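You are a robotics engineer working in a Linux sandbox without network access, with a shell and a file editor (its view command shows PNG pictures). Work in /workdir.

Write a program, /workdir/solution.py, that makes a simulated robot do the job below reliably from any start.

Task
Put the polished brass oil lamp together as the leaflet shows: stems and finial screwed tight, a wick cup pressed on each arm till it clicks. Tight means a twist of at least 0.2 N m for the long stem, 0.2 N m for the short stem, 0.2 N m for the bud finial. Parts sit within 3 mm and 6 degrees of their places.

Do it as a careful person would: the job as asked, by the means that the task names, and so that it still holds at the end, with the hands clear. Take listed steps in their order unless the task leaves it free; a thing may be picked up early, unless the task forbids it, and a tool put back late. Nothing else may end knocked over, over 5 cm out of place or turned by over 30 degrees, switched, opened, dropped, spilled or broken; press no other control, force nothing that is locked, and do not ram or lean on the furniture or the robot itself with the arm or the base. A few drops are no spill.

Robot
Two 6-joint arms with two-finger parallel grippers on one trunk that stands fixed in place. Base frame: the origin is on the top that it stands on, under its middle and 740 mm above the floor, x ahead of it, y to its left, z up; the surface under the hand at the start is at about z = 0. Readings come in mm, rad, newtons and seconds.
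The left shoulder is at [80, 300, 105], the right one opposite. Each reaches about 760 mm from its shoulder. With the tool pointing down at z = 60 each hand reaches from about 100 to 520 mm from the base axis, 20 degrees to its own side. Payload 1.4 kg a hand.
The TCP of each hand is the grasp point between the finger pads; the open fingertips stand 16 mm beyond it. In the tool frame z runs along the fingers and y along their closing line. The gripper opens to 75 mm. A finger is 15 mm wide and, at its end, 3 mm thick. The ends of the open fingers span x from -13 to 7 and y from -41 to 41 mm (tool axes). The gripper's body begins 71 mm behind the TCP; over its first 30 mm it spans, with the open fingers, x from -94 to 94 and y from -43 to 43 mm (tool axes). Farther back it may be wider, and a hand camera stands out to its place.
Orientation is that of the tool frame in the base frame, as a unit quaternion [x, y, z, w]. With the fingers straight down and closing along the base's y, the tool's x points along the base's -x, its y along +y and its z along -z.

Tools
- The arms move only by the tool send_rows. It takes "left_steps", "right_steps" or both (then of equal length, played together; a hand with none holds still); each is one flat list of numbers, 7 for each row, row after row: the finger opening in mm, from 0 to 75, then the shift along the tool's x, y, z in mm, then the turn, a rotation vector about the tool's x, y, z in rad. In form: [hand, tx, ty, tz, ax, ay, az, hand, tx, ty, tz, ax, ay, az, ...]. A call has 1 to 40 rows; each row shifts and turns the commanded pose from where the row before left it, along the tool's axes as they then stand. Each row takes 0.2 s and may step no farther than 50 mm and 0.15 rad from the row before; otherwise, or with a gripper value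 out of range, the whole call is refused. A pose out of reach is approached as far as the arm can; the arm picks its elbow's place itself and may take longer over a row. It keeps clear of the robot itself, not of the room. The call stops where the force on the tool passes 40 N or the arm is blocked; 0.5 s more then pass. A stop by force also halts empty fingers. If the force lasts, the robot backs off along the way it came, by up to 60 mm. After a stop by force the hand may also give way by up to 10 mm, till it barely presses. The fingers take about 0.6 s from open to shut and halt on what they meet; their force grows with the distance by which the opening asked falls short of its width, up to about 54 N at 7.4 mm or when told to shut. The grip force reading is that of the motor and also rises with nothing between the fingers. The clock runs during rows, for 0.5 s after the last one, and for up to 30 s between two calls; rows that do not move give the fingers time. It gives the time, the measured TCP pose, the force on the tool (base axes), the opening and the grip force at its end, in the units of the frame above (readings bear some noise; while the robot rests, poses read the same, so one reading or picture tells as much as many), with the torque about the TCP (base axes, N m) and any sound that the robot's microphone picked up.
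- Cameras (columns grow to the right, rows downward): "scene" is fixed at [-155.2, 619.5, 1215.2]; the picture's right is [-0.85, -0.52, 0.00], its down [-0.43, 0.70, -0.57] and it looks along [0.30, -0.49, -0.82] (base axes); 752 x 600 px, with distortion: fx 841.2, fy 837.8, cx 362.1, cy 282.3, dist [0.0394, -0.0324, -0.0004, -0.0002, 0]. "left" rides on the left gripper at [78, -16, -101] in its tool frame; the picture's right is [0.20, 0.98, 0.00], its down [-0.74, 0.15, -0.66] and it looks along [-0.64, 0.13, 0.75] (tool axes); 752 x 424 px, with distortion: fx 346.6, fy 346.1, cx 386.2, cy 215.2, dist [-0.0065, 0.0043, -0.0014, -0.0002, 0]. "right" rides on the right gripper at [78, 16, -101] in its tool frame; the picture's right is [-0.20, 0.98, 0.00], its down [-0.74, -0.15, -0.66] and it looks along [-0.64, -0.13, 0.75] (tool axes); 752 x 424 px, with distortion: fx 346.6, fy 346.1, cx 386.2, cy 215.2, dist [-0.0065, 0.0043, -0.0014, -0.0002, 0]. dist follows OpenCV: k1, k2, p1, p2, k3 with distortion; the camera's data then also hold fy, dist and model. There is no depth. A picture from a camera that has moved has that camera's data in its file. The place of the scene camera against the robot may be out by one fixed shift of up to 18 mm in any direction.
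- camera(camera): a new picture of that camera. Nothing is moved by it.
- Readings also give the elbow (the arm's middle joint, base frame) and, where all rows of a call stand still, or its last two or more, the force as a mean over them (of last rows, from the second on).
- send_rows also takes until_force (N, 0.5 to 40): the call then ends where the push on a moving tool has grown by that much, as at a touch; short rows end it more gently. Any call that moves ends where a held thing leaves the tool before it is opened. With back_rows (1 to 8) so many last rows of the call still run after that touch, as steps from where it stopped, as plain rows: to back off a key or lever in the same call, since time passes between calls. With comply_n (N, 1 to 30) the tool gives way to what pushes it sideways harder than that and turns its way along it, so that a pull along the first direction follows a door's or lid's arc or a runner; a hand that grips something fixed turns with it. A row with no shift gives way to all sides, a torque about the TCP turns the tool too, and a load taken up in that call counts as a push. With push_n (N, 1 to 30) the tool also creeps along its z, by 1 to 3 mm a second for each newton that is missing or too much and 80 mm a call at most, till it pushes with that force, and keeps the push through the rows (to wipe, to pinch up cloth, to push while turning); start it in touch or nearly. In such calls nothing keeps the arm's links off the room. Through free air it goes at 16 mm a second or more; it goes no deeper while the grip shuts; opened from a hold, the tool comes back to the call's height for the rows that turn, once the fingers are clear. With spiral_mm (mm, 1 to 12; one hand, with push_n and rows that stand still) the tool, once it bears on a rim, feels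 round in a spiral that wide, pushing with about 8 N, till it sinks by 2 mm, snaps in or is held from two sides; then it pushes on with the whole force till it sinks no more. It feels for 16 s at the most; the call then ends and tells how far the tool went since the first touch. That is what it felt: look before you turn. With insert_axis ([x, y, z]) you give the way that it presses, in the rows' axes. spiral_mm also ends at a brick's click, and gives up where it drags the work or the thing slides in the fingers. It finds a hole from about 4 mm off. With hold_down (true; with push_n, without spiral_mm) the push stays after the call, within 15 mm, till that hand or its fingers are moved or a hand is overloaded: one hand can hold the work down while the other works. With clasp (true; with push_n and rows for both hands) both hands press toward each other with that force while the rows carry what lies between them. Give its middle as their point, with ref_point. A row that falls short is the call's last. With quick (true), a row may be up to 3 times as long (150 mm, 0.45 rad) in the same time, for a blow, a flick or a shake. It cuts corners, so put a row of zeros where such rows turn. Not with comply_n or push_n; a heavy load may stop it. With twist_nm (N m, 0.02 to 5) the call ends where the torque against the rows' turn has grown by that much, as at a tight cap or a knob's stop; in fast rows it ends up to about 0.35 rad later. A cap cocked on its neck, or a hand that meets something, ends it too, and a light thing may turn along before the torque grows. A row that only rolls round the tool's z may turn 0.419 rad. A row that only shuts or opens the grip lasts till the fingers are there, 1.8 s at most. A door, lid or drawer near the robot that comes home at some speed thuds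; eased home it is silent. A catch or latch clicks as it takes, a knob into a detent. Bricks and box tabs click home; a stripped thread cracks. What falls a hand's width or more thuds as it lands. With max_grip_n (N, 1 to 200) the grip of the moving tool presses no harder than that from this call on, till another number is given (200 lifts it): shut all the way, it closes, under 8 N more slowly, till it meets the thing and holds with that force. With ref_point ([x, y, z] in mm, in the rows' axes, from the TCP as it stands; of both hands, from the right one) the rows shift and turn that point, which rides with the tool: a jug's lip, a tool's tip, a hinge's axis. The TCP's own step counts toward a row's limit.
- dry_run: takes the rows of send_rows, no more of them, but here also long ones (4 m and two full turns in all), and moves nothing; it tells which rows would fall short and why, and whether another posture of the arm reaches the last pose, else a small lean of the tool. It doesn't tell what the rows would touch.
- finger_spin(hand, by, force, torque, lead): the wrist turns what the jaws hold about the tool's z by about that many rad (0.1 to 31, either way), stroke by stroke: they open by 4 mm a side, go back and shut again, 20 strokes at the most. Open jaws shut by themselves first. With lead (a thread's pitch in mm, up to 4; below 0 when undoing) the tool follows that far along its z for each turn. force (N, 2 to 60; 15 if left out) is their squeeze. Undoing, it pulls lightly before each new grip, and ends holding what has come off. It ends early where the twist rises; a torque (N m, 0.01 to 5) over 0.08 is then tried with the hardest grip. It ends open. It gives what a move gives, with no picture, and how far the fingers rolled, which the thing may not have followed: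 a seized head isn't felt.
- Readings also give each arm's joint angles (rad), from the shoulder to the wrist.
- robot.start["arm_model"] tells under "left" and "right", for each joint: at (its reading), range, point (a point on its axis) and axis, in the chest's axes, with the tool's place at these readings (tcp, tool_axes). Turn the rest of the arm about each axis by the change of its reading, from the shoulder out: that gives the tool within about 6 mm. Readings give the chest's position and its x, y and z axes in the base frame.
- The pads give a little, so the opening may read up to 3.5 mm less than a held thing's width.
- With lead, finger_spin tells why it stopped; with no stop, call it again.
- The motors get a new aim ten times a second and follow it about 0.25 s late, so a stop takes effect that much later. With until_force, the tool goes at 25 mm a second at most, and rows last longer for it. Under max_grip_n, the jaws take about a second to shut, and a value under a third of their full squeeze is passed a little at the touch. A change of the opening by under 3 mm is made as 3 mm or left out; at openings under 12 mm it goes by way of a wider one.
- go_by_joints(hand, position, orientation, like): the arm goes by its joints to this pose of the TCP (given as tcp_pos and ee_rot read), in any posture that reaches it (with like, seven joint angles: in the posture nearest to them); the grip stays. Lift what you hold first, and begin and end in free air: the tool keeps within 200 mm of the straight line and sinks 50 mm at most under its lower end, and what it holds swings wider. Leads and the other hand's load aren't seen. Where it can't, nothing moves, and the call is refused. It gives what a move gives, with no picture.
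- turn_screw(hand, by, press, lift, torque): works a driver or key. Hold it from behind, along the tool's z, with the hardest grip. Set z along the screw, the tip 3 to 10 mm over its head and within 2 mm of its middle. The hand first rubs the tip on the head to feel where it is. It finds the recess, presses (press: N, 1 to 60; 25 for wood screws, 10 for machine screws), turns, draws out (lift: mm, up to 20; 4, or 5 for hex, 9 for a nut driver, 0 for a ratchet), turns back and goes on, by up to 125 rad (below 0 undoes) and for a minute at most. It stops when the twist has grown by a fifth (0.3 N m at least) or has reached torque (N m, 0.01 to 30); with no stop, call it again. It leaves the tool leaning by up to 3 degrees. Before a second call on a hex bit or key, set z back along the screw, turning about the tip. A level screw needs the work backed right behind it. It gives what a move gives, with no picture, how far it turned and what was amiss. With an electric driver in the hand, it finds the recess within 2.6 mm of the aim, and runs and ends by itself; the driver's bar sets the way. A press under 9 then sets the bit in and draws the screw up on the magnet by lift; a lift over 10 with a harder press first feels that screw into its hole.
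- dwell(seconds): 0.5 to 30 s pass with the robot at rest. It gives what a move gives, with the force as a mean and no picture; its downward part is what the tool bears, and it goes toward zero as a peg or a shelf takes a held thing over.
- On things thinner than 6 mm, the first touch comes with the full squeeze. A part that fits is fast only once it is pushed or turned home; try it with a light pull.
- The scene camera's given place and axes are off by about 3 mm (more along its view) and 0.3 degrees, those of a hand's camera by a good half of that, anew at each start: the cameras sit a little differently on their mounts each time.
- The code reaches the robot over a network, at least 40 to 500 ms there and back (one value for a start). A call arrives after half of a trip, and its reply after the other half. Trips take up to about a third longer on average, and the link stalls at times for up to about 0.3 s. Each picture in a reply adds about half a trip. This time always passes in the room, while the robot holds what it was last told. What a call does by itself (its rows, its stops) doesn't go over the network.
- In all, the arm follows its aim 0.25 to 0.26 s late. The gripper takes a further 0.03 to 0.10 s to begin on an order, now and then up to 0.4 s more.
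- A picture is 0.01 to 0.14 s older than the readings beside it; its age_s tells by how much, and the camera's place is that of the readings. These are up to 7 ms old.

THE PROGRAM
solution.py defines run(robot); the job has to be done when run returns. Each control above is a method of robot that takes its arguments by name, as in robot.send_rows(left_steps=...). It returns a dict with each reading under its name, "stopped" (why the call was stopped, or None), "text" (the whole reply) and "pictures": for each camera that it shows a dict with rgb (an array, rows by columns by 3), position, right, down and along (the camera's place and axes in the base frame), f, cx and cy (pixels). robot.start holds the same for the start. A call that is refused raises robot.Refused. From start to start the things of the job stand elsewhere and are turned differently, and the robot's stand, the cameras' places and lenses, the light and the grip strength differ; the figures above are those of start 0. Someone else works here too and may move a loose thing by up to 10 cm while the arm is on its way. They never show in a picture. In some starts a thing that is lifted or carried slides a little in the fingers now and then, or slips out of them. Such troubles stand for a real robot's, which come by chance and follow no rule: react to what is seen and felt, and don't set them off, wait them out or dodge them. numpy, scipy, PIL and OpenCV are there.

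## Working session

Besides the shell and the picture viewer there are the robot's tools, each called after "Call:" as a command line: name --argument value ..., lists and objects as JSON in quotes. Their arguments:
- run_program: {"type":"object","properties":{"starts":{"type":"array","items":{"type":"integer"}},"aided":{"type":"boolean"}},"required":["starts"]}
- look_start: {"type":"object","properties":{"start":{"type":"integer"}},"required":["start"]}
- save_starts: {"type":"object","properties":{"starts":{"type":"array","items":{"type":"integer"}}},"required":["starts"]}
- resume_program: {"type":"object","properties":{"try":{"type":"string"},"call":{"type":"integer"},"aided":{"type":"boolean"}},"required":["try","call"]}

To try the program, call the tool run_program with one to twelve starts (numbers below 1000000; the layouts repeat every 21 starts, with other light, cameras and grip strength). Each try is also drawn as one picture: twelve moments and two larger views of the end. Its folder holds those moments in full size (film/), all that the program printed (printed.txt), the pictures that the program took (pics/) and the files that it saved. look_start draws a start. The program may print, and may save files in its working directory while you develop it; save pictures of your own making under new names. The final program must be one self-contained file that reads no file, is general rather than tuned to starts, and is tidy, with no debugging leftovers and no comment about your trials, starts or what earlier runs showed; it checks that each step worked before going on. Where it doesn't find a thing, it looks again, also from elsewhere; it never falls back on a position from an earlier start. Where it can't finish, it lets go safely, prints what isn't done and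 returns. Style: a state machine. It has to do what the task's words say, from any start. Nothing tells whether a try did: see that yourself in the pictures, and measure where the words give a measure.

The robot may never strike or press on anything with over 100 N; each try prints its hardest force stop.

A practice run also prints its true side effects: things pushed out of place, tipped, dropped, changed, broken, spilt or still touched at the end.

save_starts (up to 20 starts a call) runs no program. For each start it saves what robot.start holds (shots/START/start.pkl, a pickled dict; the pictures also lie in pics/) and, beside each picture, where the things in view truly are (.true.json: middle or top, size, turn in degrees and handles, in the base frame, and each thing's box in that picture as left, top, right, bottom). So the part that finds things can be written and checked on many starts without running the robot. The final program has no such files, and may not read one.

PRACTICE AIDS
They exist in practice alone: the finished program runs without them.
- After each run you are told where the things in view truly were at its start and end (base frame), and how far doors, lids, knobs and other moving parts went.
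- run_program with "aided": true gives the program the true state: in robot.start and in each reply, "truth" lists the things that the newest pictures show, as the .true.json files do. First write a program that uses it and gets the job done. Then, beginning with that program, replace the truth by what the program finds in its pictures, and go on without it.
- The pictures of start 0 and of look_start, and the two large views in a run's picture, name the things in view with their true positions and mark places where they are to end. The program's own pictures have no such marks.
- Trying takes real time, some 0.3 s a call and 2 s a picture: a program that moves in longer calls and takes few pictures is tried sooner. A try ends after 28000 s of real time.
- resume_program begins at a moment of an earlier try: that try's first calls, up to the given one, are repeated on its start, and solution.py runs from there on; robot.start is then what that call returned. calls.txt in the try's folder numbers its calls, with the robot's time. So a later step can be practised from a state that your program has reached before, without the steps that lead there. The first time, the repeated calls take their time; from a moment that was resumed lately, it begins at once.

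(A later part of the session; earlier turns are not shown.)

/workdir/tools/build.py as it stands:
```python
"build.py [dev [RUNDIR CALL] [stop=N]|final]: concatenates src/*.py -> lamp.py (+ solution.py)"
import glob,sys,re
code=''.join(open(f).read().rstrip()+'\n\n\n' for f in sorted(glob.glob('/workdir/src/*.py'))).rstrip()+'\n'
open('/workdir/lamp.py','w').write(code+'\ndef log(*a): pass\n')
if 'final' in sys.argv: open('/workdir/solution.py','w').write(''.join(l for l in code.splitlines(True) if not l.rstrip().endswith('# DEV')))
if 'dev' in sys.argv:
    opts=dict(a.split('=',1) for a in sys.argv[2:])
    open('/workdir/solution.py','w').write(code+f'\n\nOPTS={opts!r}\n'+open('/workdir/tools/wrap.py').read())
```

Call:
run_program --starts '[40,41,42,43,44,45,46,47,48,49,50,51]'

```text
start 40: the program ran to its end; ended at 1681 s after 1089 calls; force stops 0; side effects: none; picture: runs/035_start40/film.png
truly, at the start (base frame, mm): lamp foot middle [379.0, 209.0, 46.0], turned -8.0 degrees; wide drip dish middle [345.0, 615.0, 10.0], turned -109.0 degrees; large bead middle [418.0, 343.0, 14.0], turned -29.0 degrees; five-armed ring middle [524.0, -118.0, 12.0], turned 83.0 degrees; small bead middle [517.0, 325.0, 10.0], turned -67.0 degrees; small star dish middle [544.0, 526.0, 11.0], turned -174.0 degrees; long stem middle [282.0, 470.0, 14.0], turned -17.0 degrees; short stem middle [532.0, 143.0, 13.0], turned 157.0 degrees; bud finial middle [104.0, -103.0, 13.0], turned -116.0 degrees; wick cup middle [228.0, -89.0, 11.0], turned 170.0 degrees; wick cup middle [381.0, -34.0, 11.0], turned 5.0 degrees; wick cup middle [233.0, -210.0, 11.0], turned 41.0 degrees; wick cup middle [164.0, 194.0, 11.0], turned 82.0 degrees; wick cup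 middle [182.0, 44.0, 11.0], turned 28.0 degrees; leaflet middle [696.0, 231.0, 133.0], turned -91.0 degrees
truly, at the end (base frame, mm): lamp foot middle [274.0, 45.0, 46.0], turned -34.0 degrees; wide drip dish middle [274.0, 44.0, 44.0], turned 166.0 degrees; large bead middle [274.0, 45.0, 68.0], turned -101.0 degrees; five-armed ring middle [279.0, 49.0, 144.0], turned 128.0 degrees; small bead middle [273.0, 45.0, 166.0], turned -140.0 degrees; small star dish middle [273.0, 44.0, 225.0], turned 129.0 degrees; long stem middle [274.0, 45.0, 133.0], turned 131.0 degrees; short stem middle [274.0, 45.0, 210.0], turned 124.0 degrees; bud finial middle [274.0, 45.0, 263.0], turned -105.0 degrees; wick cup middle [250.0, 109.0, 157.0], turned 93.0 degrees; wick cup middle [255.0, -21.0, 157.0], turned -27.0 degrees; wick cup middle [327.0, 87.0, 157.0], turned 16.0 degrees; wick cup middle [206.0, 42.0, 157.0], turned 47.0 degrees; wick cup middle [330.0, 7.0, 157.0], turned 87.0 degrees

start 41: the program ran to its end; ended at 1602 s after 1054 calls; force stops 0; side effects: none; picture: runs/035_start41/film.png
truly, at the start (base frame, mm): lamp foot middle [394.0, 117.0, 46.0], turned 26.0 degrees; wide drip dish middle [395.0, 438.0, 10.0], turned -132.0 degrees; large bead middle [703.0, 197.0, 14.0], turned 157.0 degrees; five-armed ring middle [289.0, -120.0, 12.0], turned -133.0 degrees; small bead middle [614.0, 398.0, 10.0], turned -104.0 degrees; small star dish middle [661.0, 306.0, 11.0], turned 125.0 degrees; long stem middle [497.0, 280.0, 14.0], turned 66.0 degrees; short stem middle [493.0, -7.0, 13.0], turned -137.0 degrees; bud finial middle [-18.0, -104.0, 13.0], turned -156.0 degrees; wick cup middle [86.0, -136.0, 11.0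], turned -40.0 degrees; wick cup middle [343.0, 296.0, 11.0], turned 167.0 degrees; wick cup middle [120.0, 49.0, 11.0], turned -30.0 degrees; wick cup middle [163.0, -276.0, 11.0], turned 0.0 degrees; leaflet middle [654.0, -98.0, 133.0], turned -136.0 degrees
truly, at the end (base frame, mm): lamp foot middle [268.0, 8.0, 46.0], turned 25.0 degrees; wide drip dish middle [268.0, 8.0, 44.0], turned 148.0 degrees; large bead middle [268.0, 8.0, 68.0], turned 115.0 degrees; five-armed ring middle [266.0, 14.0, 144.0], turned -164.0 degrees; small bead middle [267.0, 8.0, 166.0], turned 174.0 degrees; small star dish middle [268.0, 7.0, 225.0], turned 53.0 degrees; long stem middle [268.0, 8.0, 133.0], turned 128.0 degrees; short stem middle [268.0, 8.0, 210.0], turned 100.0 degrees; bud finial middle [268.0, 8.0, 263.0], turned -108.0 degrees; wick cup middle [200.0, 10.0, 157.0], turned 62.0 degrees; wick cup middle [245.0, -56.0, 157.0], turned 170.0 degrees; wick cup middle [324.0, 46.0, 157.0], turned 110.0 degrees; wick cup middle [249.0, 73.0, 157.0], turned -2.0 degrees; wick cup middle [322.0, -34.0, 157.0], turned -52.0 degrees

start 42: the program ran to its end; ended at 1617 s after 1048 calls; force stops 1, the hardest at 42 N; side effects: none; picture: runs/035_start42/film.png
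truly, at the start (base frame, mm): lamp foot middle [322.0, 39.0, 46.0], turned -5.0 degrees; wide drip dish middle [280.0, 282.0, 10.0], turned -4.0 degrees; large bead middle [391.0, 246.0, 14.0], turned 72.0 degrees; five-armed ring middle [468.0, -250.0, 12.0], turned -15.0 degrees; small bead middle [521.0, 40.0, 10.0], turned 86.0 degrees; small star dish middle [494.0, 138.0, 11.0], turned 105.0 degrees; long stem middle [86.0, 106.0, 14.0], turned -46.0 degrees; short stem middle [291.0, -87.0, 13.0], turned -163.0 degrees; bud finial middle [456.0, -431.0, 13.0], turned -61.0 degrees; wick cup middle [321.0, -250.0, 11.0], turned 125.0 degrees; wick cup middle [146.0, -51.0, 11.0], turned 23.0 degrees; wick cup middle [225.0, -223.0, 11.0], turned -63.0 degrees; wick cup middle [366.0, -472.0, 11.0], turned 112.0 degrees; wick cup middle [299.0, -389.0, 11.0], turned 164.0 degrees; leaflet middle [689.0, -51.0, 133.0], turned -88.0 degrees
truly, at the end (base frame, mm): lamp foot middle [255.0, 29.0, 46.0], turned -27.0 degrees; wide drip dish middle [256.0, 29.0, 44.0], turned -102.0 degrees; large bead middle [255.0, 29.0, 68.0], turned 16.0 degrees; five-armed ring middle [252.0, 23.0, 144.0], turned -23.0 degrees; small bead middle [255.0, 29.0, 166.0], turned 39.0 degrees; small star dish middle [255.0, 29.0, 225.0], turned 120.0 degrees; long stem middle [255.0, 29.0, 133.0], turned 137.0 degrees; short stem middle [255.0, 29.0, 210.0], turned 105.0 degrees; bud finial middle [255.0, 29.0, 263.0], turned -119.0 degrees; wick cup middle [306.0, -16.0, 157.0], turned -78.0 degrees; wick cup middle [228.0, -34.0, 157.0], turned -2.0 degrees; wick cup middle [239.0, 95.0, 157.0], turned -55.0 degrees; wick cup middle [313.0, 64.0, 157.0], turned 83.0 degrees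; wick cup middle [187.0, 35.0, 157.0], turned -75.0 degrees
pick: stopped in row 6 (right hand): the force on the tool passed its limit at 42 N (the readings are from after the stop) (hand on the robot's body); the commanded pose is now the measured one

start 43: the program ran to its end; ended at 1812 s after 1059 calls; force stops 0; side effects: none; picture: runs/035_start43/film.png
truly, at the start (base frame, mm): lamp foot middle [344.0, 129.0, 46.0], turned 51.0 degrees; wide drip dish middle [180.0, 504.0, 10.0], turned 9.0 degrees; large bead middle [188.0, 175.0, 14.0], turned -21.0 degrees; five-armed ring middle [427.0, -101.0, 12.0], turned 77.0 degrees; small bead middle [591.0, 453.0, 10.0], turned 58.0 degrees; small star dish middle [491.0, 359.0, 11.0], turned -112.0 degrees; long stem middle [271.0, 313.0, 14.0], turned 1.0 degrees; short stem middle [382.0, 424.0, 13.0], turned 75.0 degrees; bud finial middle [396.0, -274.0, 13.0], turned 66.0 degrees; wick cup middle [535.0, 174.0, 11.0], turned 78.0 degrees; wick cup middle [85.0, 96.0, 11.0], turned 14.0 degrees; wick cup middle [302.0, -70.0, 11.0], turned 1.0 degrees; wick cup middle [161.0, 57.0, 11.0], turned -149.0 degrees; wick cup middle [523.0, 52.0, 11.0], turned 44.0 degrees; leaflet middle [684.0, 200.0, 133.0], turned -90.0 degrees
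truly, at the end (base frame, mm): lamp foot middle [273.0, 0.0, 46.0], turned 48.0 degrees; wide drip dish middle [273.0, -1.0, 44.0], turned -151.0 degrees; large bead middle [273.0, 0.0, 68.0], turned -66.0 degrees; five-armed ring middle [279.0, -4.0, 144.0], turned 49.0 degrees; small bead middle [273.0, 0.0, 166.0], turned 37.0 degrees; small star dish middle [273.0, 0.0, 225.0], turned -165.0 degrees; long stem middle [273.0, 0.0, 133.0], turned 108.0 degrees; short stem middle [273.0, 0.0, 210.0], turned 122.0 degrees; bud finial middle [273.0, 0.0, 263.0], turned -110.0 degrees; wick cup middle [332.0, 35.0, 157.0], turned -62.0 degrees; wick cup middle [247.0, -63.0, 157.0], turned -58.0 degrees; wick cup middle [206.0, 6.0, 157.0], turned -45.0 degrees; wick cup middle [258.0, 66.0, 157.0], turned -178.0 degrees; wick cup middle [325.0, -44.0, 157.0], turned 104.0 degrees

start 44: the program ran to its end; ended at 1084 s after 447 calls; force stops 0; side effects: none; picture: runs/035_start44/film.png
truly, at the start (base frame, mm): lamp foot middle [479.0, 106.0, 46.0], turned 100.0 degrees; wide drip dish middle [339.0, 482.0, 10.0], turned 94.0 degrees; large bead middle [239.0, 57.0, 14.0], turned -60.0 degrees; five-armed ring middle [434.0, -151.0, 12.0], turned -87.0 degrees; small bead middle [359.0, 147.0, 10.0], turned 5.0 degrees; small star dish middle [515.0, 455.0, 11.0], turned -167.0 degrees; long stem middle [328.0, 46.0, 14.0], turned 87.0 degrees; short stem middle [419.0, 275.0, 13.0], turned 49.0 degrees; bud finial middle [262.0, -28.0, 13.0], turned 152.0 degrees; wick cup middle [225.0, 130.0, 11.0], turned -169.0 degrees; wick cup middle [395.0, -293.0, 11.0], turned -125.0 degrees; wick cup middle [296.0, -160.0, 11.0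], turned -34.0 degrees; wick cup middle [480.0, -267.0, 11.0], turned -10.0 degrees; wick cup middle [438.0, -21.0, 11.0], turned 82.0 degrees; leaflet middle [696.0, 73.0, 133.0], turned -92.0 degrees
truly, at the end (base frame, mm): lamp foot middle [479.0, 106.0, 46.0], turned 100.0 degrees; wide drip dish middle [339.0, 482.0, 10.0], turned 94.0 degrees; large bead middle [133.0, 143.0, 14.0], turned -22.0 degrees; five-armed ring middle [434.0, -151.0, 12.0], turned -87.0 degrees; small bead middle [354.0, 351.0, 10.0], turned 35.0 degrees; small star dish middle [515.0, 455.0, 11.0], turned -167.0 degrees; long stem middle [280.0, 250.0, 14.0], turned 3.0 degrees; short stem middle [419.0, 275.0, 13.0], turned 49.0 degrees; bud finial middle [262.0, -28.0, 13.0], turned 152.0 degrees; wick cup middle [225.0, 130.0, 11.0], turned -169.0 degrees; wick cup middle [395.0, -293.0, 11.0], turned -125.0 degrees; wick cup middle [296.0, -160.0, 11.0], turned -34.0 degrees; wick cup middle [480.0, -267.0, 11.0], turned -10.0 degrees; wick cup middle [473.0, -394.0, 11.0], turned -21.0 degrees
pick: the bud finial is not where it was seen
pick: the wick cup is not where it was seen
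pick: the bud finial is not where it was seen
pick: the bud finial is not where it was seen
pick: the wick cup is not where it was seen
pick: the wick cup is not where it was seen
pick: the five-armed ring is not where it was seen
pick: the wick cup is not where it was seen
pick: the bud finial is not where it was seen
pick: the wick cup is not where it was seen
pick: the short stem is not where it was seen
pick: the wick cup is not where it was seen
Not done: drip dish, large bead, long stem, five-armed ring, small bead, short stem, star dish, bud finial, wick cup, wick cup, wick cup, wick cup, wick cup

start 45: the program ran to its end; ended at 1720 s after 1122 calls; force stops 0; side effects: none; picture: runs/035_start45/film.png
truly, at the start (base frame, mm): lamp foot middle [379.0, 219.0, 46.0], turned 177.0 degrees; wide drip dish middle [132.0, 494.0, 10.0], turned 88.0 degrees; five-armed ring middle [454.0, -9.0, 12.0], turned 100.0 degrees; small bead middle [368.0, 357.0, 10.0], turned 23.0 degrees; small star dish middle [302.0, 520.0, 11.0], turned 119.0 degrees; long stem middle [493.0, 383.0, 14.0], turned -122.0 degrees; short stem middle [529.0, 519.0, 13.0], turned 161.0 degrees; bud finial middle [184.0, -150.0, 13.0], turned -123.0 degrees; wick cup middle [296.0, -21.0, 11.0], turned 5.0 degrees; wick cup middle [404.0, -186.0, 11.0], turned -117.0 degrees; wick cup middle [153.0, 180.0, 11.0], turned -94.0 degrees; wick cup middle [492.0, -279.0, 11.0], turned -76.0 degrees; wick cup middle [364.0, -249.0, 11.0], turned -15.0 degrees; leaflet middle [662.0, 242.0, 133.0], turned -93.0 degrees
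truly, at the end (base frame, mm): lamp foot middle [253.0, 2.0, 46.0], turned 137.0 degrees; wide drip dish middle [253.0, 3.0, 44.0], turned -76.0 degrees; large bead middle [253.0, 3.0, 68.0], turned 66.0 degrees; five-armed ring middle [258.0, 7.0, 144.0], turned 129.0 degrees; small bead middle [253.0, 3.0, 166.0], turned -57.0 degrees; small star dish middle [253.0, 2.0, 225.0], turned -15.0 degrees; long stem middle [253.0, 2.0, 133.0], turned 80.0 degrees; short stem middle [253.0, 2.0, 210.0], turned 62.0 degrees; bud finial middle [253.0, 2.0, 263.0], turned -128.0 degrees; wick cup middle [229.0, 67.0, 157.0], turned -97.0 degrees; wick cup middle [185.0, 0.0, 157.0], turned -109.0 degrees; wick cup middle [235.0, -63.0, 157.0], turned -98.0 degrees; wick cup middle [307.0, 45.0, 157.0], turned -79.0 degrees; wick cup middle [310.0, -35.0, 157.0], turned 123.0 degrees
pick: the drip dish is not where it was seen

start 46: the program ran to its end; ended at 2221 s after 1234 calls; force stops 0; side effects: none; picture: runs/035_start46/film.png
truly, at the start (base frame, mm): lamp foot middle [502.0, 339.0, 46.0], turned 136.0 degrees; wide drip dish middle [480.0, 593.0, 10.0], turned 132.0 degrees; large bead middle [455.0, 84.0, 14.0], turned 147.0 degrees; five-armed ring middle [266.0, -256.0, 12.0], turned -129.0 degrees; small bead middle [643.0, 359.0, 10.0], turned 120.0 degrees; small star dish middle [696.0, 503.0, 11.0], turned -104.0 degrees; long stem middle [683.0, 244.0, 14.0], turned -118.0 degrees; short stem middle [319.0, 303.0, 13.0], turned 48.0 degrees; bud finial middle [417.0, 157.0, 13.0], turned -153.0 degrees; wick cup middle [95.0, 104.0, 11.0], turned -145.0 degrees; wick cup middle [196.0, 8.0, 11.0], turned 3.0 degrees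; wick cup middle [15.0, 119.0, 11.0], turned -64.0 degrees; wick cup middle [298.0, 180.0, 11.0], turned -10.0 degrees; leaflet middle [624.0, -57.0, 133.0], turned -135.0 degrees
truly, at the end (base frame, mm): lamp foot middle [267.0, 4.0, 46.0], turned 140.0 degrees; wide drip dish middle [267.0, 4.0, 44.0], turned 58.0 degrees; large bead middle [267.0, 4.0, 68.0], turned 113.0 degrees; five-armed ring middle [265.0, -2.0, 144.0], turned -23.0 degrees; small bead middle [267.0, 4.0, 166.0], turned 41.0 degrees; small star dish middle [267.0, 5.0, 225.0], turned -166.0 degrees; long stem middle [267.0, 4.0, 133.0], turned 102.0 degrees; short stem middle [267.0, 4.0, 210.0], turned 133.0 degrees; bud finial middle [267.0, 4.0, 263.0], turned 147.0 degrees; wick cup middle [252.0, 71.0, 157.0], turned -87.0 degrees; wick cup middle [326.0, 39.0, 157.0], turned -86.0 degrees; wick cup middle [318.0, -41.0, 157.0], turned -135.0 degrees; wick cup middle [240.0, -58.0, 157.0], turned -100.0 degrees; wick cup middle [199.0, 11.0, 157.0], turned -57.0 degrees
put_down: the bud finial slipped out of the fingers
put_down: the wick cup slipped out of the fingers
pick: the short stem slipped out of the fingers
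pick: row 4 (row 4: the arm would meet the robot's body; short by 5.0 mm and 0.0 rad)
pick: the wick cup slipped out of the fingers

start 47: the program ran to its end; ended at 2350 s after 1069 calls; force stops 0; side effects: none; picture: runs/035_start47/film.png
truly, at the start (base frame, mm): lamp foot middle [298.0, 180.0, 46.0], turned 96.0 degrees; wide drip dish middle [497.0, 510.0, 10.0], turned -87.0 degrees; large bead middle [430.0, 91.0, 14.0], turned 90.0 degrees; five-armed ring middle [300.0, -286.0, 12.0], turned 20.0 degrees; small bead middle [644.0, 192.0, 10.0], turned 96.0 degrees; small star dish middle [433.0, 294.0, 11.0], turned 125.0 degrees; long stem middle [624.0, 321.0, 14.0], turned -86.0 degrees; short stem middle [454.0, -14.0, 13.0], turned -76.0 degrees; bud finial middle [341.0, -69.0, 13.0], turned -167.0 degrees; wick cup middle [203.0, 51.0, 11.0], turned -168.0 degrees; wick cup middle [146.0, -139.0, 11.0], turned -66.0 degrees; wick cup middle [366.0, 6.0, 11.0], turned -38.0 degrees; wick cup middle [228.0, -61.0, 11.0], turned 97.0 degrees; wick cup middle [77.0, -52.0, 11.0], turned 46.0 degrees; leaflet middle [634.0, -115.0, 133.0], turned -138.0 degrees
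truly, at the end (base frame, mm): lamp foot middle [236.0, 26.0, 46.0], turned 154.0 degrees; wide drip dish middle [236.0, 26.0, 44.0], turned -168.0 degrees; large bead middle [235.0, 27.0, 68.0], turned 27.0 degrees; five-armed ring middle [306.0, -27.0, 35.0], turned 104.0 degrees; small bead middle [644.0, 192.0, 10.0], turned 96.0 degrees; small star dish middle [433.0, 294.0, 11.0], turned 125.0 degrees; long stem middle [236.0, 26.0, 134.0], turned 125.0 degrees; short stem middle [454.0, -14.0, 13.0], turned -76.0 degrees; bud finial middle [329.0, -34.0, 13.0], turned 92.0 degrees; wick cup middle [318.0, 399.0, 11.0], turned -91.0 degrees; wick cup middle [51.0, -163.0, 11.0], turned -59.0 degrees; wick cup middle [516.0, 173.0, 11.0], turned 3.0 degrees; wick cup middle [215.0, -175.0, 11.0], turned 93.0 degrees; wick cup middle [77.0, -52.0, 11.0], turned 46.0 degrees
fit: the drip dish slipped out of the fingers
fit: the five-armed ring slipped out of the fingers
choose: a part is nowhere to be seen
Not done: five-armed ring, small bead, short stem, star dish, bud finial, wick cup, wick cup, wick cup, wick cup, wick cup

start 48: the program ran to its end; ended at 1607 s after 1072 calls; force stops 0; side effects: none; picture: runs/035_start48/film.png
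truly, at the start (base frame, mm): lamp foot middle [379.0, 196.0, 46.0], turned -8.0 degrees; wide drip dish middle [307.0, 479.0, 10.0], turned 111.0 degrees; large bead middle [527.0, 285.0, 14.0], turned -51.0 degrees; five-armed ring middle [379.0, -21.0, 12.0], turned -92.0 degrees; small bead middle [522.0, 362.0, 10.0], turned -80.0 degrees; small star dish middle [462.0, 476.0, 11.0], turned -115.0 degrees; long stem middle [155.0, 61.0, 14.0], turned -169.0 degrees; short stem middle [166.0, 187.0, 13.0], turned 39.0 degrees; bud finial middle [258.0, 34.0, 13.0], turned -51.0 degrees; wick cup middle [321.0, -200.0, 11.0], turned 101.0 degrees; wick cup middle [542.0, 72.0, 11.0], turned 64.0 degrees; wick cup middle [255.0, 115.0, 11.0], turned 85.0 degrees; wick cup middle [429.0, -185.0, 11.0], turned 45.0 degrees; wick cup middle [132.0, -66.0, 11.0], turned -70.0 degrees; leaflet middle [692.0, 167.0, 133.0], turned -90.0 degrees
truly, at the end (base frame, mm): lamp foot middle [283.0, -14.0, 46.0], turned -40.0 degrees; wide drip dish middle [284.0, -14.0, 44.0], turned 24.0 degrees; large bead middle [284.0, -14.0, 68.0], turned -100.0 degrees; five-armed ring middle [277.0, -14.0, 144.0], turned -93.0 degrees; small bead middle [283.0, -14.0, 166.0], turned -164.0 degrees; small star dish middle [284.0, -14.0, 225.0], turned -164.0 degrees; long stem middle [283.0, -14.0, 133.0], turned -110.0 degrees; short stem middle [283.0, -14.0, 210.0], turned 104.0 degrees; bud finial middle [283.0, -14.0, 263.0], turned 152.0 degrees; wick cup middle [266.0, 52.0, 157.0], turned 39.0 degrees; wick cup middle [341.0, 23.0, 157.0], turned -8.0 degrees; wick cup middle [336.0, -57.0, 157.0], turned 111.0 degrees; wick cup middle [216.0, -10.0, 157.0], turned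 49.0 degrees; wick cup middle [259.0, -77.0, 157.0], turned -109.0 degrees

start 49: the program ran to its end; ended at 1665 s after 1035 calls; force stops 0; side effects: none; picture: runs/035_start49/film.png
truly, at the start (base frame, mm): lamp foot middle [426.0, 113.0, 46.0], turned -173.0 degrees; wide drip dish middle [227.0, 526.0, 10.0], turned -47.0 degrees; large bead middle [235.0, 288.0, 14.0], turned 102.0 degrees; five-armed ring middle [419.0, -130.0, 12.0], turned 110.0 degrees; small bead middle [490.0, 313.0, 10.0], turned 6.0 degrees; small star dish middle [389.0, 351.0, 11.0], turned -37.0 degrees; long stem middle [48.0, 167.0, 14.0], turned 146.0 degrees; short stem middle [168.0, 98.0, 13.0], turned 94.0 degrees; bud finial middle [476.0, -285.0, 13.0], turned 60.0 degrees; wick cup middle [124.0, -96.0, 11.0], turned -18.0 degrees; wick cup middle [222.0, -54.0, 11.0], turned 2.0 degrees; wick cup middle [203.0, 220.0, 11.0], turned 65.0 degrees; wick cup middle [132.0, -231.0, 11.0], turned 41.0 degrees; wick cup middle [145.0, -29.0, 11.0], turned 64.0 degrees; leaflet middle [629.0, 109.0, 133.0], turned -91.0 degrees
truly, at the end (base frame, mm): lamp foot middle [288.0, 13.0, 46.0], turned -165.0 degrees; wide drip dish middle [288.0, 13.0, 44.0], turned -163.0 degrees; large bead middle [288.0, 14.0, 68.0], turned -38.0 degrees; five-armed ring middle [293.0, 18.0, 144.0], turned 127.0 degrees; small bead middle [287.0, 13.0, 166.0], turned -84.0 degrees; small star dish middle [288.0, 14.0, 225.0], turned -88.0 degrees; long stem middle [288.0, 13.0, 133.0], turned 116.0 degrees; short stem middle [288.0, 13.0, 210.0], turned -133.0 degrees; bud finial middle [288.0, 13.0, 263.0], turned -104.0 degrees; wick cup middle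 [266.0, 78.0, 157.0], turned 28.0 degrees; wick cup middle [220.0, 13.0, 157.0], turned 12.0 degrees; wick cup middle [343.0, -25.0, 157.0], turned 92.0 degrees; wick cup middle [342.0, 55.0, 157.0], turned 52.0 degrees; wick cup middle [268.0, -51.0, 157.0], turned 63.0 degrees

start 50: the program ran to its end; ended at 1668 s after 1070 calls; force stops 0; side effects: none; picture: runs/035_start50/film.png
truly, at the start (base frame, mm): lamp foot middle [342.0, -168.0, 46.0], turned 7.0 degrees; wide drip dish middle [307.0, 222.0, 10.0], turned -29.0 degrees; large bead middle [438.0, 49.0, 14.0], turned -153.0 degrees; five-armed ring middle [471.0, -601.0, 12.0], turned 41.0 degrees; small bead middle [115.0, 33.0, 10.0], turned -68.0 degrees; small star dish middle [508.0, -51.0, 11.0], turned -101.0 degrees; long stem middle [527.0, 165.0, 14.0], turned 57.0 degrees; short stem middle [493.0, -229.0, 13.0], turned 114.0 degrees; bud finial middle [483.0, -423.0, 13.0], turned -72.0 degrees; wick cup middle [197.0, -394.0, 11.0], turned -137.0 degrees; wick cup middle [189.0, -512.0, 11.0], turned 146.0 degrees; wick cup middle [109.0, -564.0, 11.0], turned -50.0 degrees; wick cup middle [203.0, -166.0, 11.0], turned -78.0 degrees; wick cup middle [413.0, -453.0, 11.0], turned -160.0 degrees
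truly, at the end (base frame, mm): lamp foot middle [272.0, -13.0, 46.0], turned -20.0 degrees; wide drip dish middle [271.0, -13.0, 44.0], turned -33.0 degrees; large bead middle [271.0, -12.0, 68.0], turned 147.0 degrees; five-armed ring middle [277.0, -9.0, 144.0], turned 121.0 degrees; small bead middle [271.0, -13.0, 166.0], turned -85.0 degrees; small star dish middle [272.0, -12.0, 225.0], turned -94.0 degrees; long stem middle [272.0, -13.0, 133.0], turned 136.0 degrees; short stem middle [272.0, -13.0, 210.0], turned -148.0 degrees; bud finial middle [272.0, -13.0, 263.0], turned -122.0 degrees; wick cup middle [204.0, -7.0, 157.0], turned -4.0 degrees; wick cup middle [256.0, 54.0, 157.0], turned -164.0 degrees; wick cup middle [329.0, 23.0, 157.0], turned -58.0 degrees; wick cup middle [245.0, -75.0, 157.0], turned -128.0 degrees; wick cup middle [323.0, -56.0, 157.0], turned -27.0 degrees

start 51: the program ran to its end; ended at 1743 s after 1073 calls; force stops 0; side effects: none; picture: runs/035_start51/film.png
truly, at the start (base frame, mm): lamp foot middle [342.0, 70.0, 46.0], turned 176.0 degrees; wide drip dish middle [241.0, 375.0, 10.0], turned -86.0 degrees; large bead middle [416.0, 438.0, 14.0], turned -102.0 degrees; five-armed ring middle [440.0, -213.0, 12.0], turned 83.0 degrees; small bead middle [204.0, 165.0, 10.0], turned -8.0 degrees; small star dish middle [530.0, 286.0, 11.0], turned 174.0 degrees; long stem middle [390.0, 246.0, 14.0], turned 123.0 degrees; short stem middle [546.0, 44.0, 13.0], turned -134.0 degrees; bud finial middle [261.0, -322.0, 13.0], turned -127.0 degrees; wick cup middle [191.0, -397.0, 11.0], turned 128.0 degrees; wick cup middle [192.0, 89.0, 11.0], turned 52.0 degrees; wick cup middle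 [131.0, -115.0, 11.0], turned 175.0 degrees; wick cup middle [207.0, -57.0, 11.0], turned 175.0 degrees; wick cup middle [522.0, -388.0, 11.0], turned -137.0 degrees; leaflet middle [698.0, -9.0, 133.0], turned -90.0 degrees
truly, at the end (base frame, mm): lamp foot middle [279.0, -7.0, 46.0], turned 170.0 degrees; wide drip dish middle [279.0, -8.0, 44.0], turned -93.0 degrees; large bead middle [279.0, -7.0, 68.0], turned 155.0 degrees; five-armed ring middle [285.0, -4.0, 144.0], turned 125.0 degrees; small bead middle [279.0, -7.0, 166.0], turned -78.0 degrees; small star dish middle [278.0, -7.0, 225.0], turned 123.0 degrees; long stem middle [279.0, -7.0, 133.0], turned 61.0 degrees; short stem middle [279.0, -7.0, 210.0], turned 97.0 degrees; bud finial middle [279.0, -7.0, 263.0], turned -125.0 degrees; wick cup middle [333.0, -48.0, 157.0], turned -162.0 degrees; wick cup middle [260.0, 58.0, 157.0], turned -7.0 degrees; wick cup middle [257.0, -71.0, 157.0], turned 121.0 degrees; wick cup middle [211.0, -6.0, 157.0], turned -153.0 degrees; wick cup middle [335.0, 31.0, 157.0], turned -149.0 degrees
```

View /workdir/runs/035_start47/film.png

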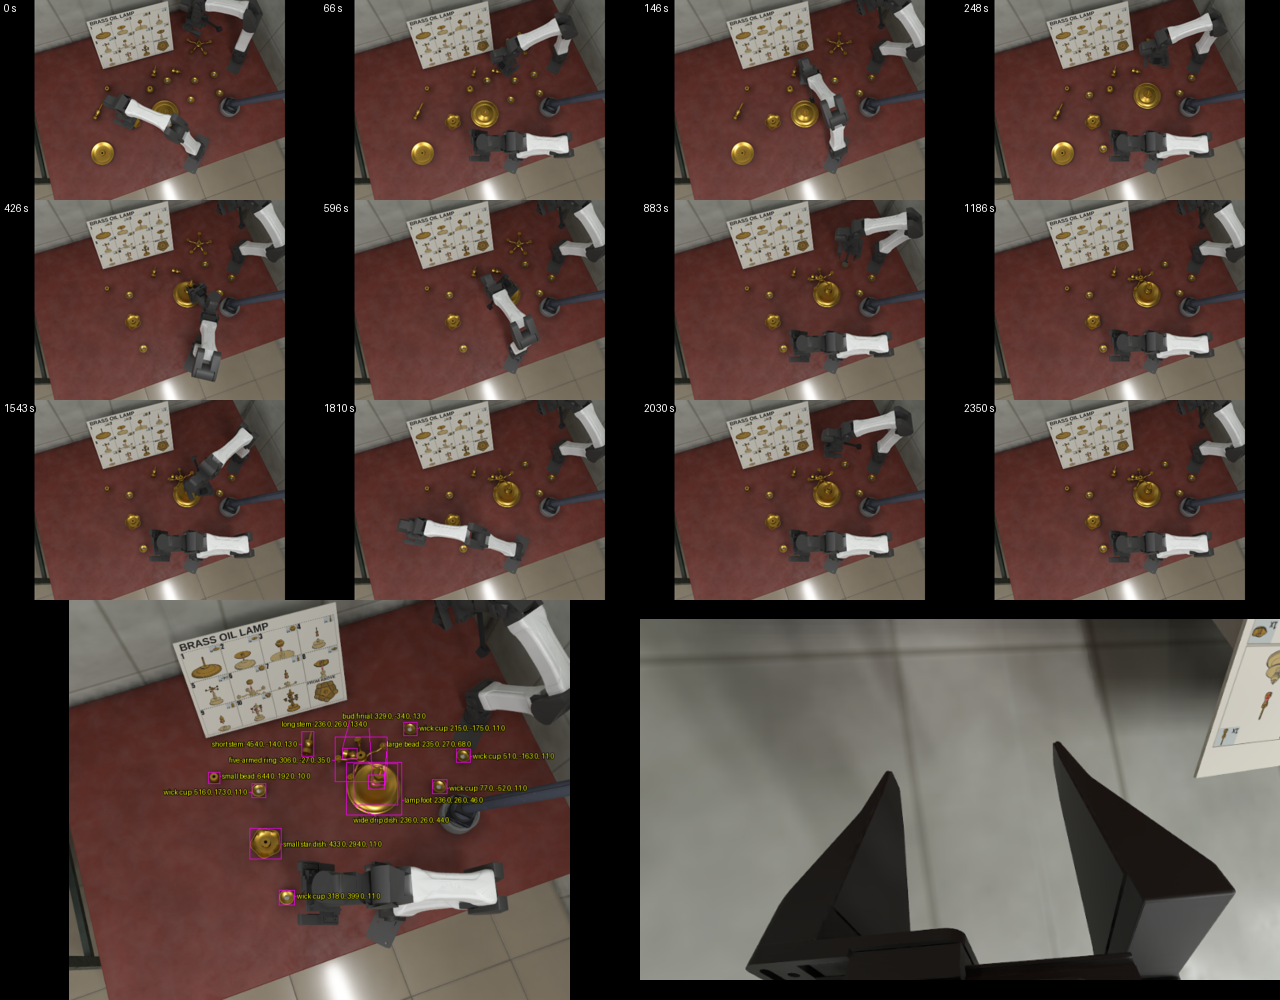

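```bash
cd /workdir; ls runs/035_start44; head -20 runs/035_start44/calls.txt | cut -c1-300; cat runs/035_start44/pics/017_right.json; python tools/build.py dev
```

```text
calls.txt
film
film.png
pics
printed.txt
solution.py
1 0.1 s camera
2 7.0 s camera
3 9.3 s send_rows
4 9.5 s camera
5 11.7 s send_rows
6 16.0 s send_rows
7 20.3 s send_rows
8 20.5 s camera
9 27.0 s send_rows
10 30.1 s send_rows
11 30.3 s camera
12 37.6 s send_rows
13 37.8 s camera
14 42.5 s send_rows
15 42.7 s camera
16 51.5 s send_rows
17 55.5 s send_rows
18 55.7 s camera
19 62.4 s send_rows
20 62.6 s camera
{"position": [245.3, -60.6, 166.9], "right": [-0.5459, 0.8372, 0.0356], "down": [0.5428, 0.3209, 0.7761], "along": [0.6383, 0.4429, -0.6296], "f": 346.6, "cx": 386.2, "cy": 215.2, "fy": 346.1, "dist": [-0.0065, 0.0043, -0.0014, -0.0002, 0], "model": "radial", "age_s": 0.026}
```

Call:
run_program --starts '[42,44,46,47]' --aided true

```text
start 42: the program ran to its end; ended at 1652 s after 1117 calls; force stops 0; side effects: none; picture: runs/036_start42/film.png
truly, at the start (base frame, mm): lamp foot middle [322.0, 39.0, 46.0], turned -5.0 degrees; wide drip dish middle [280.0, 282.0, 10.0], turned -4.0 degrees; large bead middle [391.0, 246.0, 14.0], turned 72.0 degrees; five-armed ring middle [468.0, -250.0, 12.0], turned -15.0 degrees; small bead middle [521.0, 40.0, 10.0], turned 86.0 degrees; small star dish middle [494.0, 138.0, 11.0], turned 105.0 degrees; long stem middle [86.0, 106.0, 14.0], turned -46.0 degrees; short stem middle [291.0, -87.0, 13.0], turned -163.0 degrees; bud finial middle [456.0, -431.0, 13.0], turned -61.0 degrees; wick cup middle [321.0, -250.0, 11.0], turned 125.0 degrees; wick cup middle [146.0, -51.0, 11.0], turned 23.0 degrees; wick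 cup middle [225.0, -223.0, 11.0], turned -63.0 degrees; wick cup middle [366.0, -472.0, 11.0], turned 112.0 degrees; wick cup middle [299.0, -389.0, 11.0], turned 164.0 degrees; leaflet middle [689.0, -51.0, 133.0], turned -88.0 degrees
truly, at the end (base frame, mm): lamp foot middle [273.0, 39.0, 46.0], turned -44.0 degrees; wide drip dish middle [272.0, 39.0, 44.0], turned -97.0 degrees; large bead middle [273.0, 40.0, 68.0], turned 0.0 degrees; five-armed ring middle [272.0, 33.0, 144.0], turned -14.0 degrees; small bead middle [273.0, 39.0, 166.0], turned 84.0 degrees; small star dish middle [273.0, 39.0, 225.0], turned 129.0 degrees; long stem middle [273.0, 39.0, 133.0], turned 140.0 degrees; short stem middle [273.0, 39.0, 210.0], turned 105.0 degrees; bud finial middle [273.0, 39.0, 263.0], turned -120.0 degrees; wick cup middle [206.0, 35.0, 157.0], turned 146.0 degrees; wick cup middle [256.0, -27.0, 157.0], turned -5.0 degrees; wick cup middle [248.0, 103.0, 157.0], turned -45.0 degrees; wick cup middle [326.0, 83.0, 157.0], turned 91.0 degrees; wick cup middle [331.0, 3.0, 157.0], turned -13.0 degrees

left 0 calls 1117 cpu 91 wall 2278

start 44: the program ran to its end; ended at 1916 s after 1148 calls; force stops 0; side effects: none; picture: runs/036_start44/film.png
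truly, at the start (base frame, mm): lamp foot middle [479.0, 106.0, 46.0], turned 100.0 degrees; wide drip dish middle [339.0, 482.0, 10.0], turned 94.0 degrees; large bead middle [239.0, 57.0, 14.0], turned -60.0 degrees; five-armed ring middle [434.0, -151.0, 12.0], turned -87.0 degrees; small bead middle [359.0, 147.0, 10.0], turned 5.0 degrees; small star dish middle [515.0, 455.0, 11.0], turned -167.0 degrees; long stem middle [328.0, 46.0, 14.0], turned 87.0 degrees; short stem middle [419.0, 275.0, 13.0], turned 49.0 degrees; bud finial middle [262.0, -28.0, 13.0], turned 152.0 degrees; wick cup middle [225.0, 130.0, 11.0], turned -169.0 degrees; wick cup middle [395.0, -293.0, 11.0], turned -125.0 degrees; wick cup middle [296.0, -160.0, 11.0], turned -34.0 degrees; wick cup middle [480.0, -267.0, 11.0], turned -10.0 degrees; wick cup middle [438.0, -21.0, 11.0], turned 82.0 degrees; leaflet middle [696.0, 73.0, 133.0], turned -92.0 degrees
truly, at the end (base frame, mm): lamp foot middle [266.0, -3.0, 46.0], turned 9.0 degrees; wide drip dish middle [266.0, -3.0, 44.0], turned -20.0 degrees; large bead middle [267.0, -3.0, 68.0], turned -102.0 degrees; five-armed ring middle [263.0, -9.0, 144.0], turned -25.0 degrees; small bead middle [266.0, -3.0, 166.0], turned -115.0 degrees; small star dish middle [266.0, -3.0, 225.0], turned 116.0 degrees; long stem middle [266.0, -3.0, 133.0], turned 57.0 degrees; short stem middle [266.0, -3.0, 210.0], turned 113.0 degrees; bud finial middle [266.0, -3.0, 263.0], turned -171.0 degrees; wick cup middle [252.0, 63.0, 157.0], turned -165.0 degrees; wick cup middle [198.0, 5.0, 157.0], turned -136.0 degrees; wick cup middle [237.0, -65.0, 157.0], turned -45.0 degrees; wick cup middle [315.0, -50.0, 157.0], turned 88.0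 degrees; wick cup middle [325.0, 30.0, 157.0], turned -80.0 degrees
108 pick: the bud finial is not where it was seen
left 0 calls 1148 cpu 108 wall 2539

start 46: the program ran to its end; ended at 1964 s after 1137 calls; force stops 0; side effects: none; picture: runs/036_start46/film.png
truly, at the start (base frame, mm): lamp foot middle [502.0, 339.0, 46.0], turned 136.0 degrees; wide drip dish middle [480.0, 593.0, 10.0], turned 132.0 degrees; large bead middle [455.0, 84.0, 14.0], turned 147.0 degrees; five-armed ring middle [266.0, -256.0, 12.0], turned -129.0 degrees; small bead middle [643.0, 359.0, 10.0], turned 120.0 degrees; small star dish middle [696.0, 503.0, 11.0], turned -104.0 degrees; long stem middle [683.0, 244.0, 14.0], turned -118.0 degrees; short stem middle [319.0, 303.0, 13.0], turned 48.0 degrees; bud finial middle [417.0, 157.0, 13.0], turned -153.0 degrees; wick cup middle [95.0, 104.0, 11.0], turned -145.0 degrees; wick cup middle [196.0, 8.0, 11.0], turned 3.0 degrees; wick cup middle [15.0, 119.0, 11.0], turned -64.0 degrees; wick cup middle [298.0, 180.0, 11.0], turned -10.0 degrees; leaflet middle [624.0, -57.0, 133.0], turned -135.0 degrees
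truly, at the end (base frame, mm): lamp foot middle [262.0, 5.0, 46.0], turned 140.0 degrees; wide drip dish middle [262.0, 6.0, 44.0], turned 55.0 degrees; large bead middle [262.0, 6.0, 68.0], turned 117.0 degrees; five-armed ring middle [260.0, -2.0, 144.0], turned -17.0 degrees; small bead middle [262.0, 6.0, 166.0], turned -60.0 degrees; small star dish middle [262.0, 6.0, 225.0], turned -159.0 degrees; long stem middle [262.0, 5.0, 133.0], turned 75.0 degrees; short stem middle [262.0, 5.0, 210.0], turned 115.0 degrees; bud finial middle [262.0, 5.0, 263.0], turned 151.0 degrees; wick cup middle [240.0, 69.0, 157.0], turned -91.0 degrees; wick cup middle [242.0, -60.0, 157.0], turned -101.0 degrees; wick cup middle [316.0, 45.0, 157.0], turned -12.0 degrees; wick cup middle [318.0, -35.0, 157.0], turned 5.0 degrees; wick cup middle [194.0, 4.0, 157.0], turned -23.0 degrees
613 fit: the star dish slipped out of the fingers
left 0 calls 1137 cpu 99 wall 2556

start 47: the program ran to its end; ended at 1868 s after 1117 calls; force stops 0; side effects: none; picture: runs/036_start47/film.png
truly, at the start (base frame, mm): lamp foot middle [298.0, 180.0, 46.0], turned 96.0 degrees; wide drip dish middle [497.0, 510.0, 10.0], turned -87.0 degrees; large bead middle [430.0, 91.0, 14.0], turned 90.0 degrees; five-armed ring middle [300.0, -286.0, 12.0], turned 20.0 degrees; small bead middle [644.0, 192.0, 10.0], turned 96.0 degrees; small star dish middle [433.0, 294.0, 11.0], turned 125.0 degrees; long stem middle [624.0, 321.0, 14.0], turned -86.0 degrees; short stem middle [454.0, -14.0, 13.0], turned -76.0 degrees; bud finial middle [341.0, -69.0, 13.0], turned -167.0 degrees; wick cup middle [203.0, 51.0, 11.0], turned -168.0 degrees; wick cup middle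 [146.0, -139.0, 11.0], turned -66.0 degrees; wick cup middle [366.0, 6.0, 11.0], turned -38.0 degrees; wick cup middle [228.0, -61.0, 11.0], turned 97.0 degrees; wick cup middle [77.0, -52.0, 11.0], turned 46.0 degrees; leaflet middle [634.0, -115.0, 133.0], turned -138.0 degrees
truly, at the end (base frame, mm): lamp foot middle [239.0, 26.0, 46.0], turned 156.0 degrees; wide drip dish middle [239.0, 25.0, 44.0], turned -171.0 degrees; large bead middle [239.0, 26.0, 68.0], turned -20.0 degrees; five-armed ring middle [244.0, 30.0, 144.0], turned 128.0 degrees; small bead middle [239.0, 25.0, 166.0], turned -72.0 degrees; small star dish middle [239.0, 26.0, 225.0], turned 55.0 degrees; long stem middle [239.0, 26.0, 133.0], turned 110.0 degrees; short stem middle [239.0, 26.0, 210.0], turned -134.0 degrees; bud finial middle [239.0, 26.0, 263.0], turned -98.0 degrees; wick cup middle [171.0, 23.0, 157.0], turned -141.0 degrees; wick cup middle [215.0, 90.0, 157.0], turned -43.0 degrees; wick cup middle [292.0, 68.0, 157.0], turned -95.0 degrees; wick cup middle [295.0, -12.0, 157.0], turned 131.0 degrees; wick cup middle [221.0, -40.0, 157.0], turned 0.0 degrees
972 pick: the wick cup is not where it was seen
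left 0 calls 1117 cpu 97 wall 2538
```

```bash
cd /workdir; tools/tr 36.44 0 40 | cut -c1-200; echo ...; tools/tr 36.44 95 135 | cut -c1-220; cat tools/mont.py; sed -n 1,25p tools/st.py
```

```text
 0 STATE survey t=0.0
 1 look s n=13 +foot,dish,star?,ring,long,large?,finial?,cup?,large?,cup?,cup?,cup?,small? leads=1
 8 look s n=5 +short?
 11 look s n=4
 11 STATE take_stock t=
 13 look r n=4 leads=1
 16 look l n=5 +short,small -small?,short? leads=2
 19 look r n=3 +short?,cup -finial?,cup? leads=1
 22 look l n=5 +large,finial -large?,large?,short? leads=2
 25 look r n=6 +cup leads=1
 28 look r n=5
 31 look r n=5 +cup -cup?
 34 look r n=3 +cup -cup?
 36 look r n=5 +cup -cup?
 39 look l n=2 +star -star?
 39 STATE make_room t=
 40 look s n=13
 40 STATE pick long t=
 40 indirect 4.40 []
 40 grasp long [329.3 44.5 13.7] left -55 1.17 False lean -7.97
...
 95 look l n=6 | large 0.94/0.8 err [7.2 -0.6 -1.1] tilt 0/0
 95 STATE put_down large t=
 95 put down [140. 125. 0.]
 97 look l n=7 | large 0.99/0.7 err [7.4 -0.5 -1.7] tilt 1/1
 103 look l n=4 | large 0.96/1.0 err [7.6 -0.5 -0. ] tilt 0/0
 103 STATE choose large t=
 103 STATE make_room large t=
 104 look s n=13 | large 0.00/0.0 err [7.9 -0.4 -0. ] tilt 0/0
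 104 STATE pick finial t=
 104 indirect 3.25 []
 104 grasp finial [270.6 -28. 12.8] right -85 0.63 False lean 0.00
 108 look r n=4 +finial -finial
 108 PRINT pick: the bud finial is not where it was seen
 108 STATE recover finial t=
 109 STATE choose finial t=209.3
 109 STATE make_room finial t=209.3
 110 look s n=12
 110 STATE pick finial t=
 110 indirect 4.10 []
 110 grasp finial [327.4 -99.7 12.8] right -75 1.73 False lean -7.96
 113 look r n=7 | finial 1.00/1.0 err [8.9 -0. 0. ] tilt 94/94
 116 look r n=5 | finial 0.96/1.0 err [8.9 0.1 0.1] tilt 94/94
 119 look r n=5 | finial 0.98/1.0 err [8.8 0.1 0. ] tilt 94/94
 125 look r n=5 | finial 0.97/0.6 err [9. -0.1 -0.6] tilt 95/94
 125 STATE put_down finial t=
 125 put down [300.3 -299.9 14.6]
 128 look r n=3 | finial 1.00/0.8 err [8.6 1.2 -0.4] tilt 93/93
 133 look r n=3 | finial 0.98/1.0 err [7.9 0.5 -0.3] tilt 94/94
 133 STATE choose finial t=
 133 STATE make_room finial t=
 134 look s n=14 | finial 0.92/0.4 err [8.1 0.3 -0.4] tilt 94/94
 134 STATE pick cup t=
 134 indirect 2.40 []
 134 grasp cup [446.7 -21.6 10.7] right 25 0.44 False lean -0.00
import sys, cv2, numpy as np
def mont(files, out, cols=2, scale=1.0, label=True):
    ims=[cv2.imread(f) if isinstance(f,str) else f for f in files]
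    ims=[cv2.resize(i,None,fx=scale,fy=scale,interpolation=cv2.INTER_AREA if scale<1 else cv2.INTER_CUBIC) for i in ims]
    h=max(i.shape[0] for i in ims); w=max(i.shape[1] for i in ims)
    rows=(len(ims)+cols-1)//cols
    M=np.zeros((rows*h,cols*w,3),np.uint8)
    for k,i in enumerate(ims):
        r,c=divmod(k,cols)
        M[r*h:r*h+i.shape[0],c*w:c*w+i.shape[1]]=i
        if label and isinstance(files[k],str): cv2.putText(M,files[k][-28:],(c*w+4,r*h+14),0,0.45,(0,255,0),1)
    cv2.imwrite(out,M)
if __name__=='__main__':
    mont(sys.argv[4:],sys.argv[1],int(sys.argv[2]),float(sys.argv[3]))
"load(run,call) -> job from a state pickle, with the current src; replay(run,from,to,hook) with that run's own code"
import os; os.environ['OMP_NUM_THREADS']=os.environ['OPENBLAS_NUM_THREADS']='1'
import sys,glob,gzip,pickle,time,io; sys.path[:0]=['/workdir','/workdir/tools']
from mont import mont
_code=''.join(open(f).read().rstrip()+'\n\n\n' for f in sorted(glob.glob('/workdir/src/*.py')))+'OPTS={}\n'+open('/workdir/tools/wrap.py').read()
open('/tmp/cur.py','w').write(_code); exec(compile(_code,'/tmp/cur.py','exec'))
print=_bi.print
def rundir(r):
    r=str(r); return r if r.startswith('/') else '/workdir/runs/'+r if '_' in r else sorted(glob.glob('/workdir/runs/%03d_start%s'%(int(r.split('.')[0]),r.split('.')[1] if '.' in r else '*')))[0]
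class _Dummy:
    n=0; last={}
    class Refused(Exception): pass
def states(r): return sorted(int(f.split('/')[-1][:-4]) for f in glob.glob(rundir(r)+'/states/*.pkl'))
def load(r,call):
    _G['rec']=_Dummy(); _G['out']=sys.stdout; _G['said']=[]
    job,name=_U(gzip.open(f'{rundir(r)}/states/{call}.pkl')).load(); _G['job']=job; _mend(job,None); return job
def draw(pic,parts,notes={}):
    im=pic.rgb[:,:,::-1].astype(np.uint8).copy()
    for b in parts:
        P,n=pic.outline(b.kind,b.pose)
        if not len(P): continue
        h=pic.hidden(P); U=pic.pixels(P); ins=pic.inside(U,0)
        for u,hh in zip(U[ins],h[ins]): im[int(round(u[1])),int(round(u[0]))]=(255,0,0) if hh else (255,255,0)
        if b in notes and ins.any(): cv2.putText(im,notes[b],tuple(int(v) for v in U[ins].max(0)),0,.4,(0,255,0))
    return im
```

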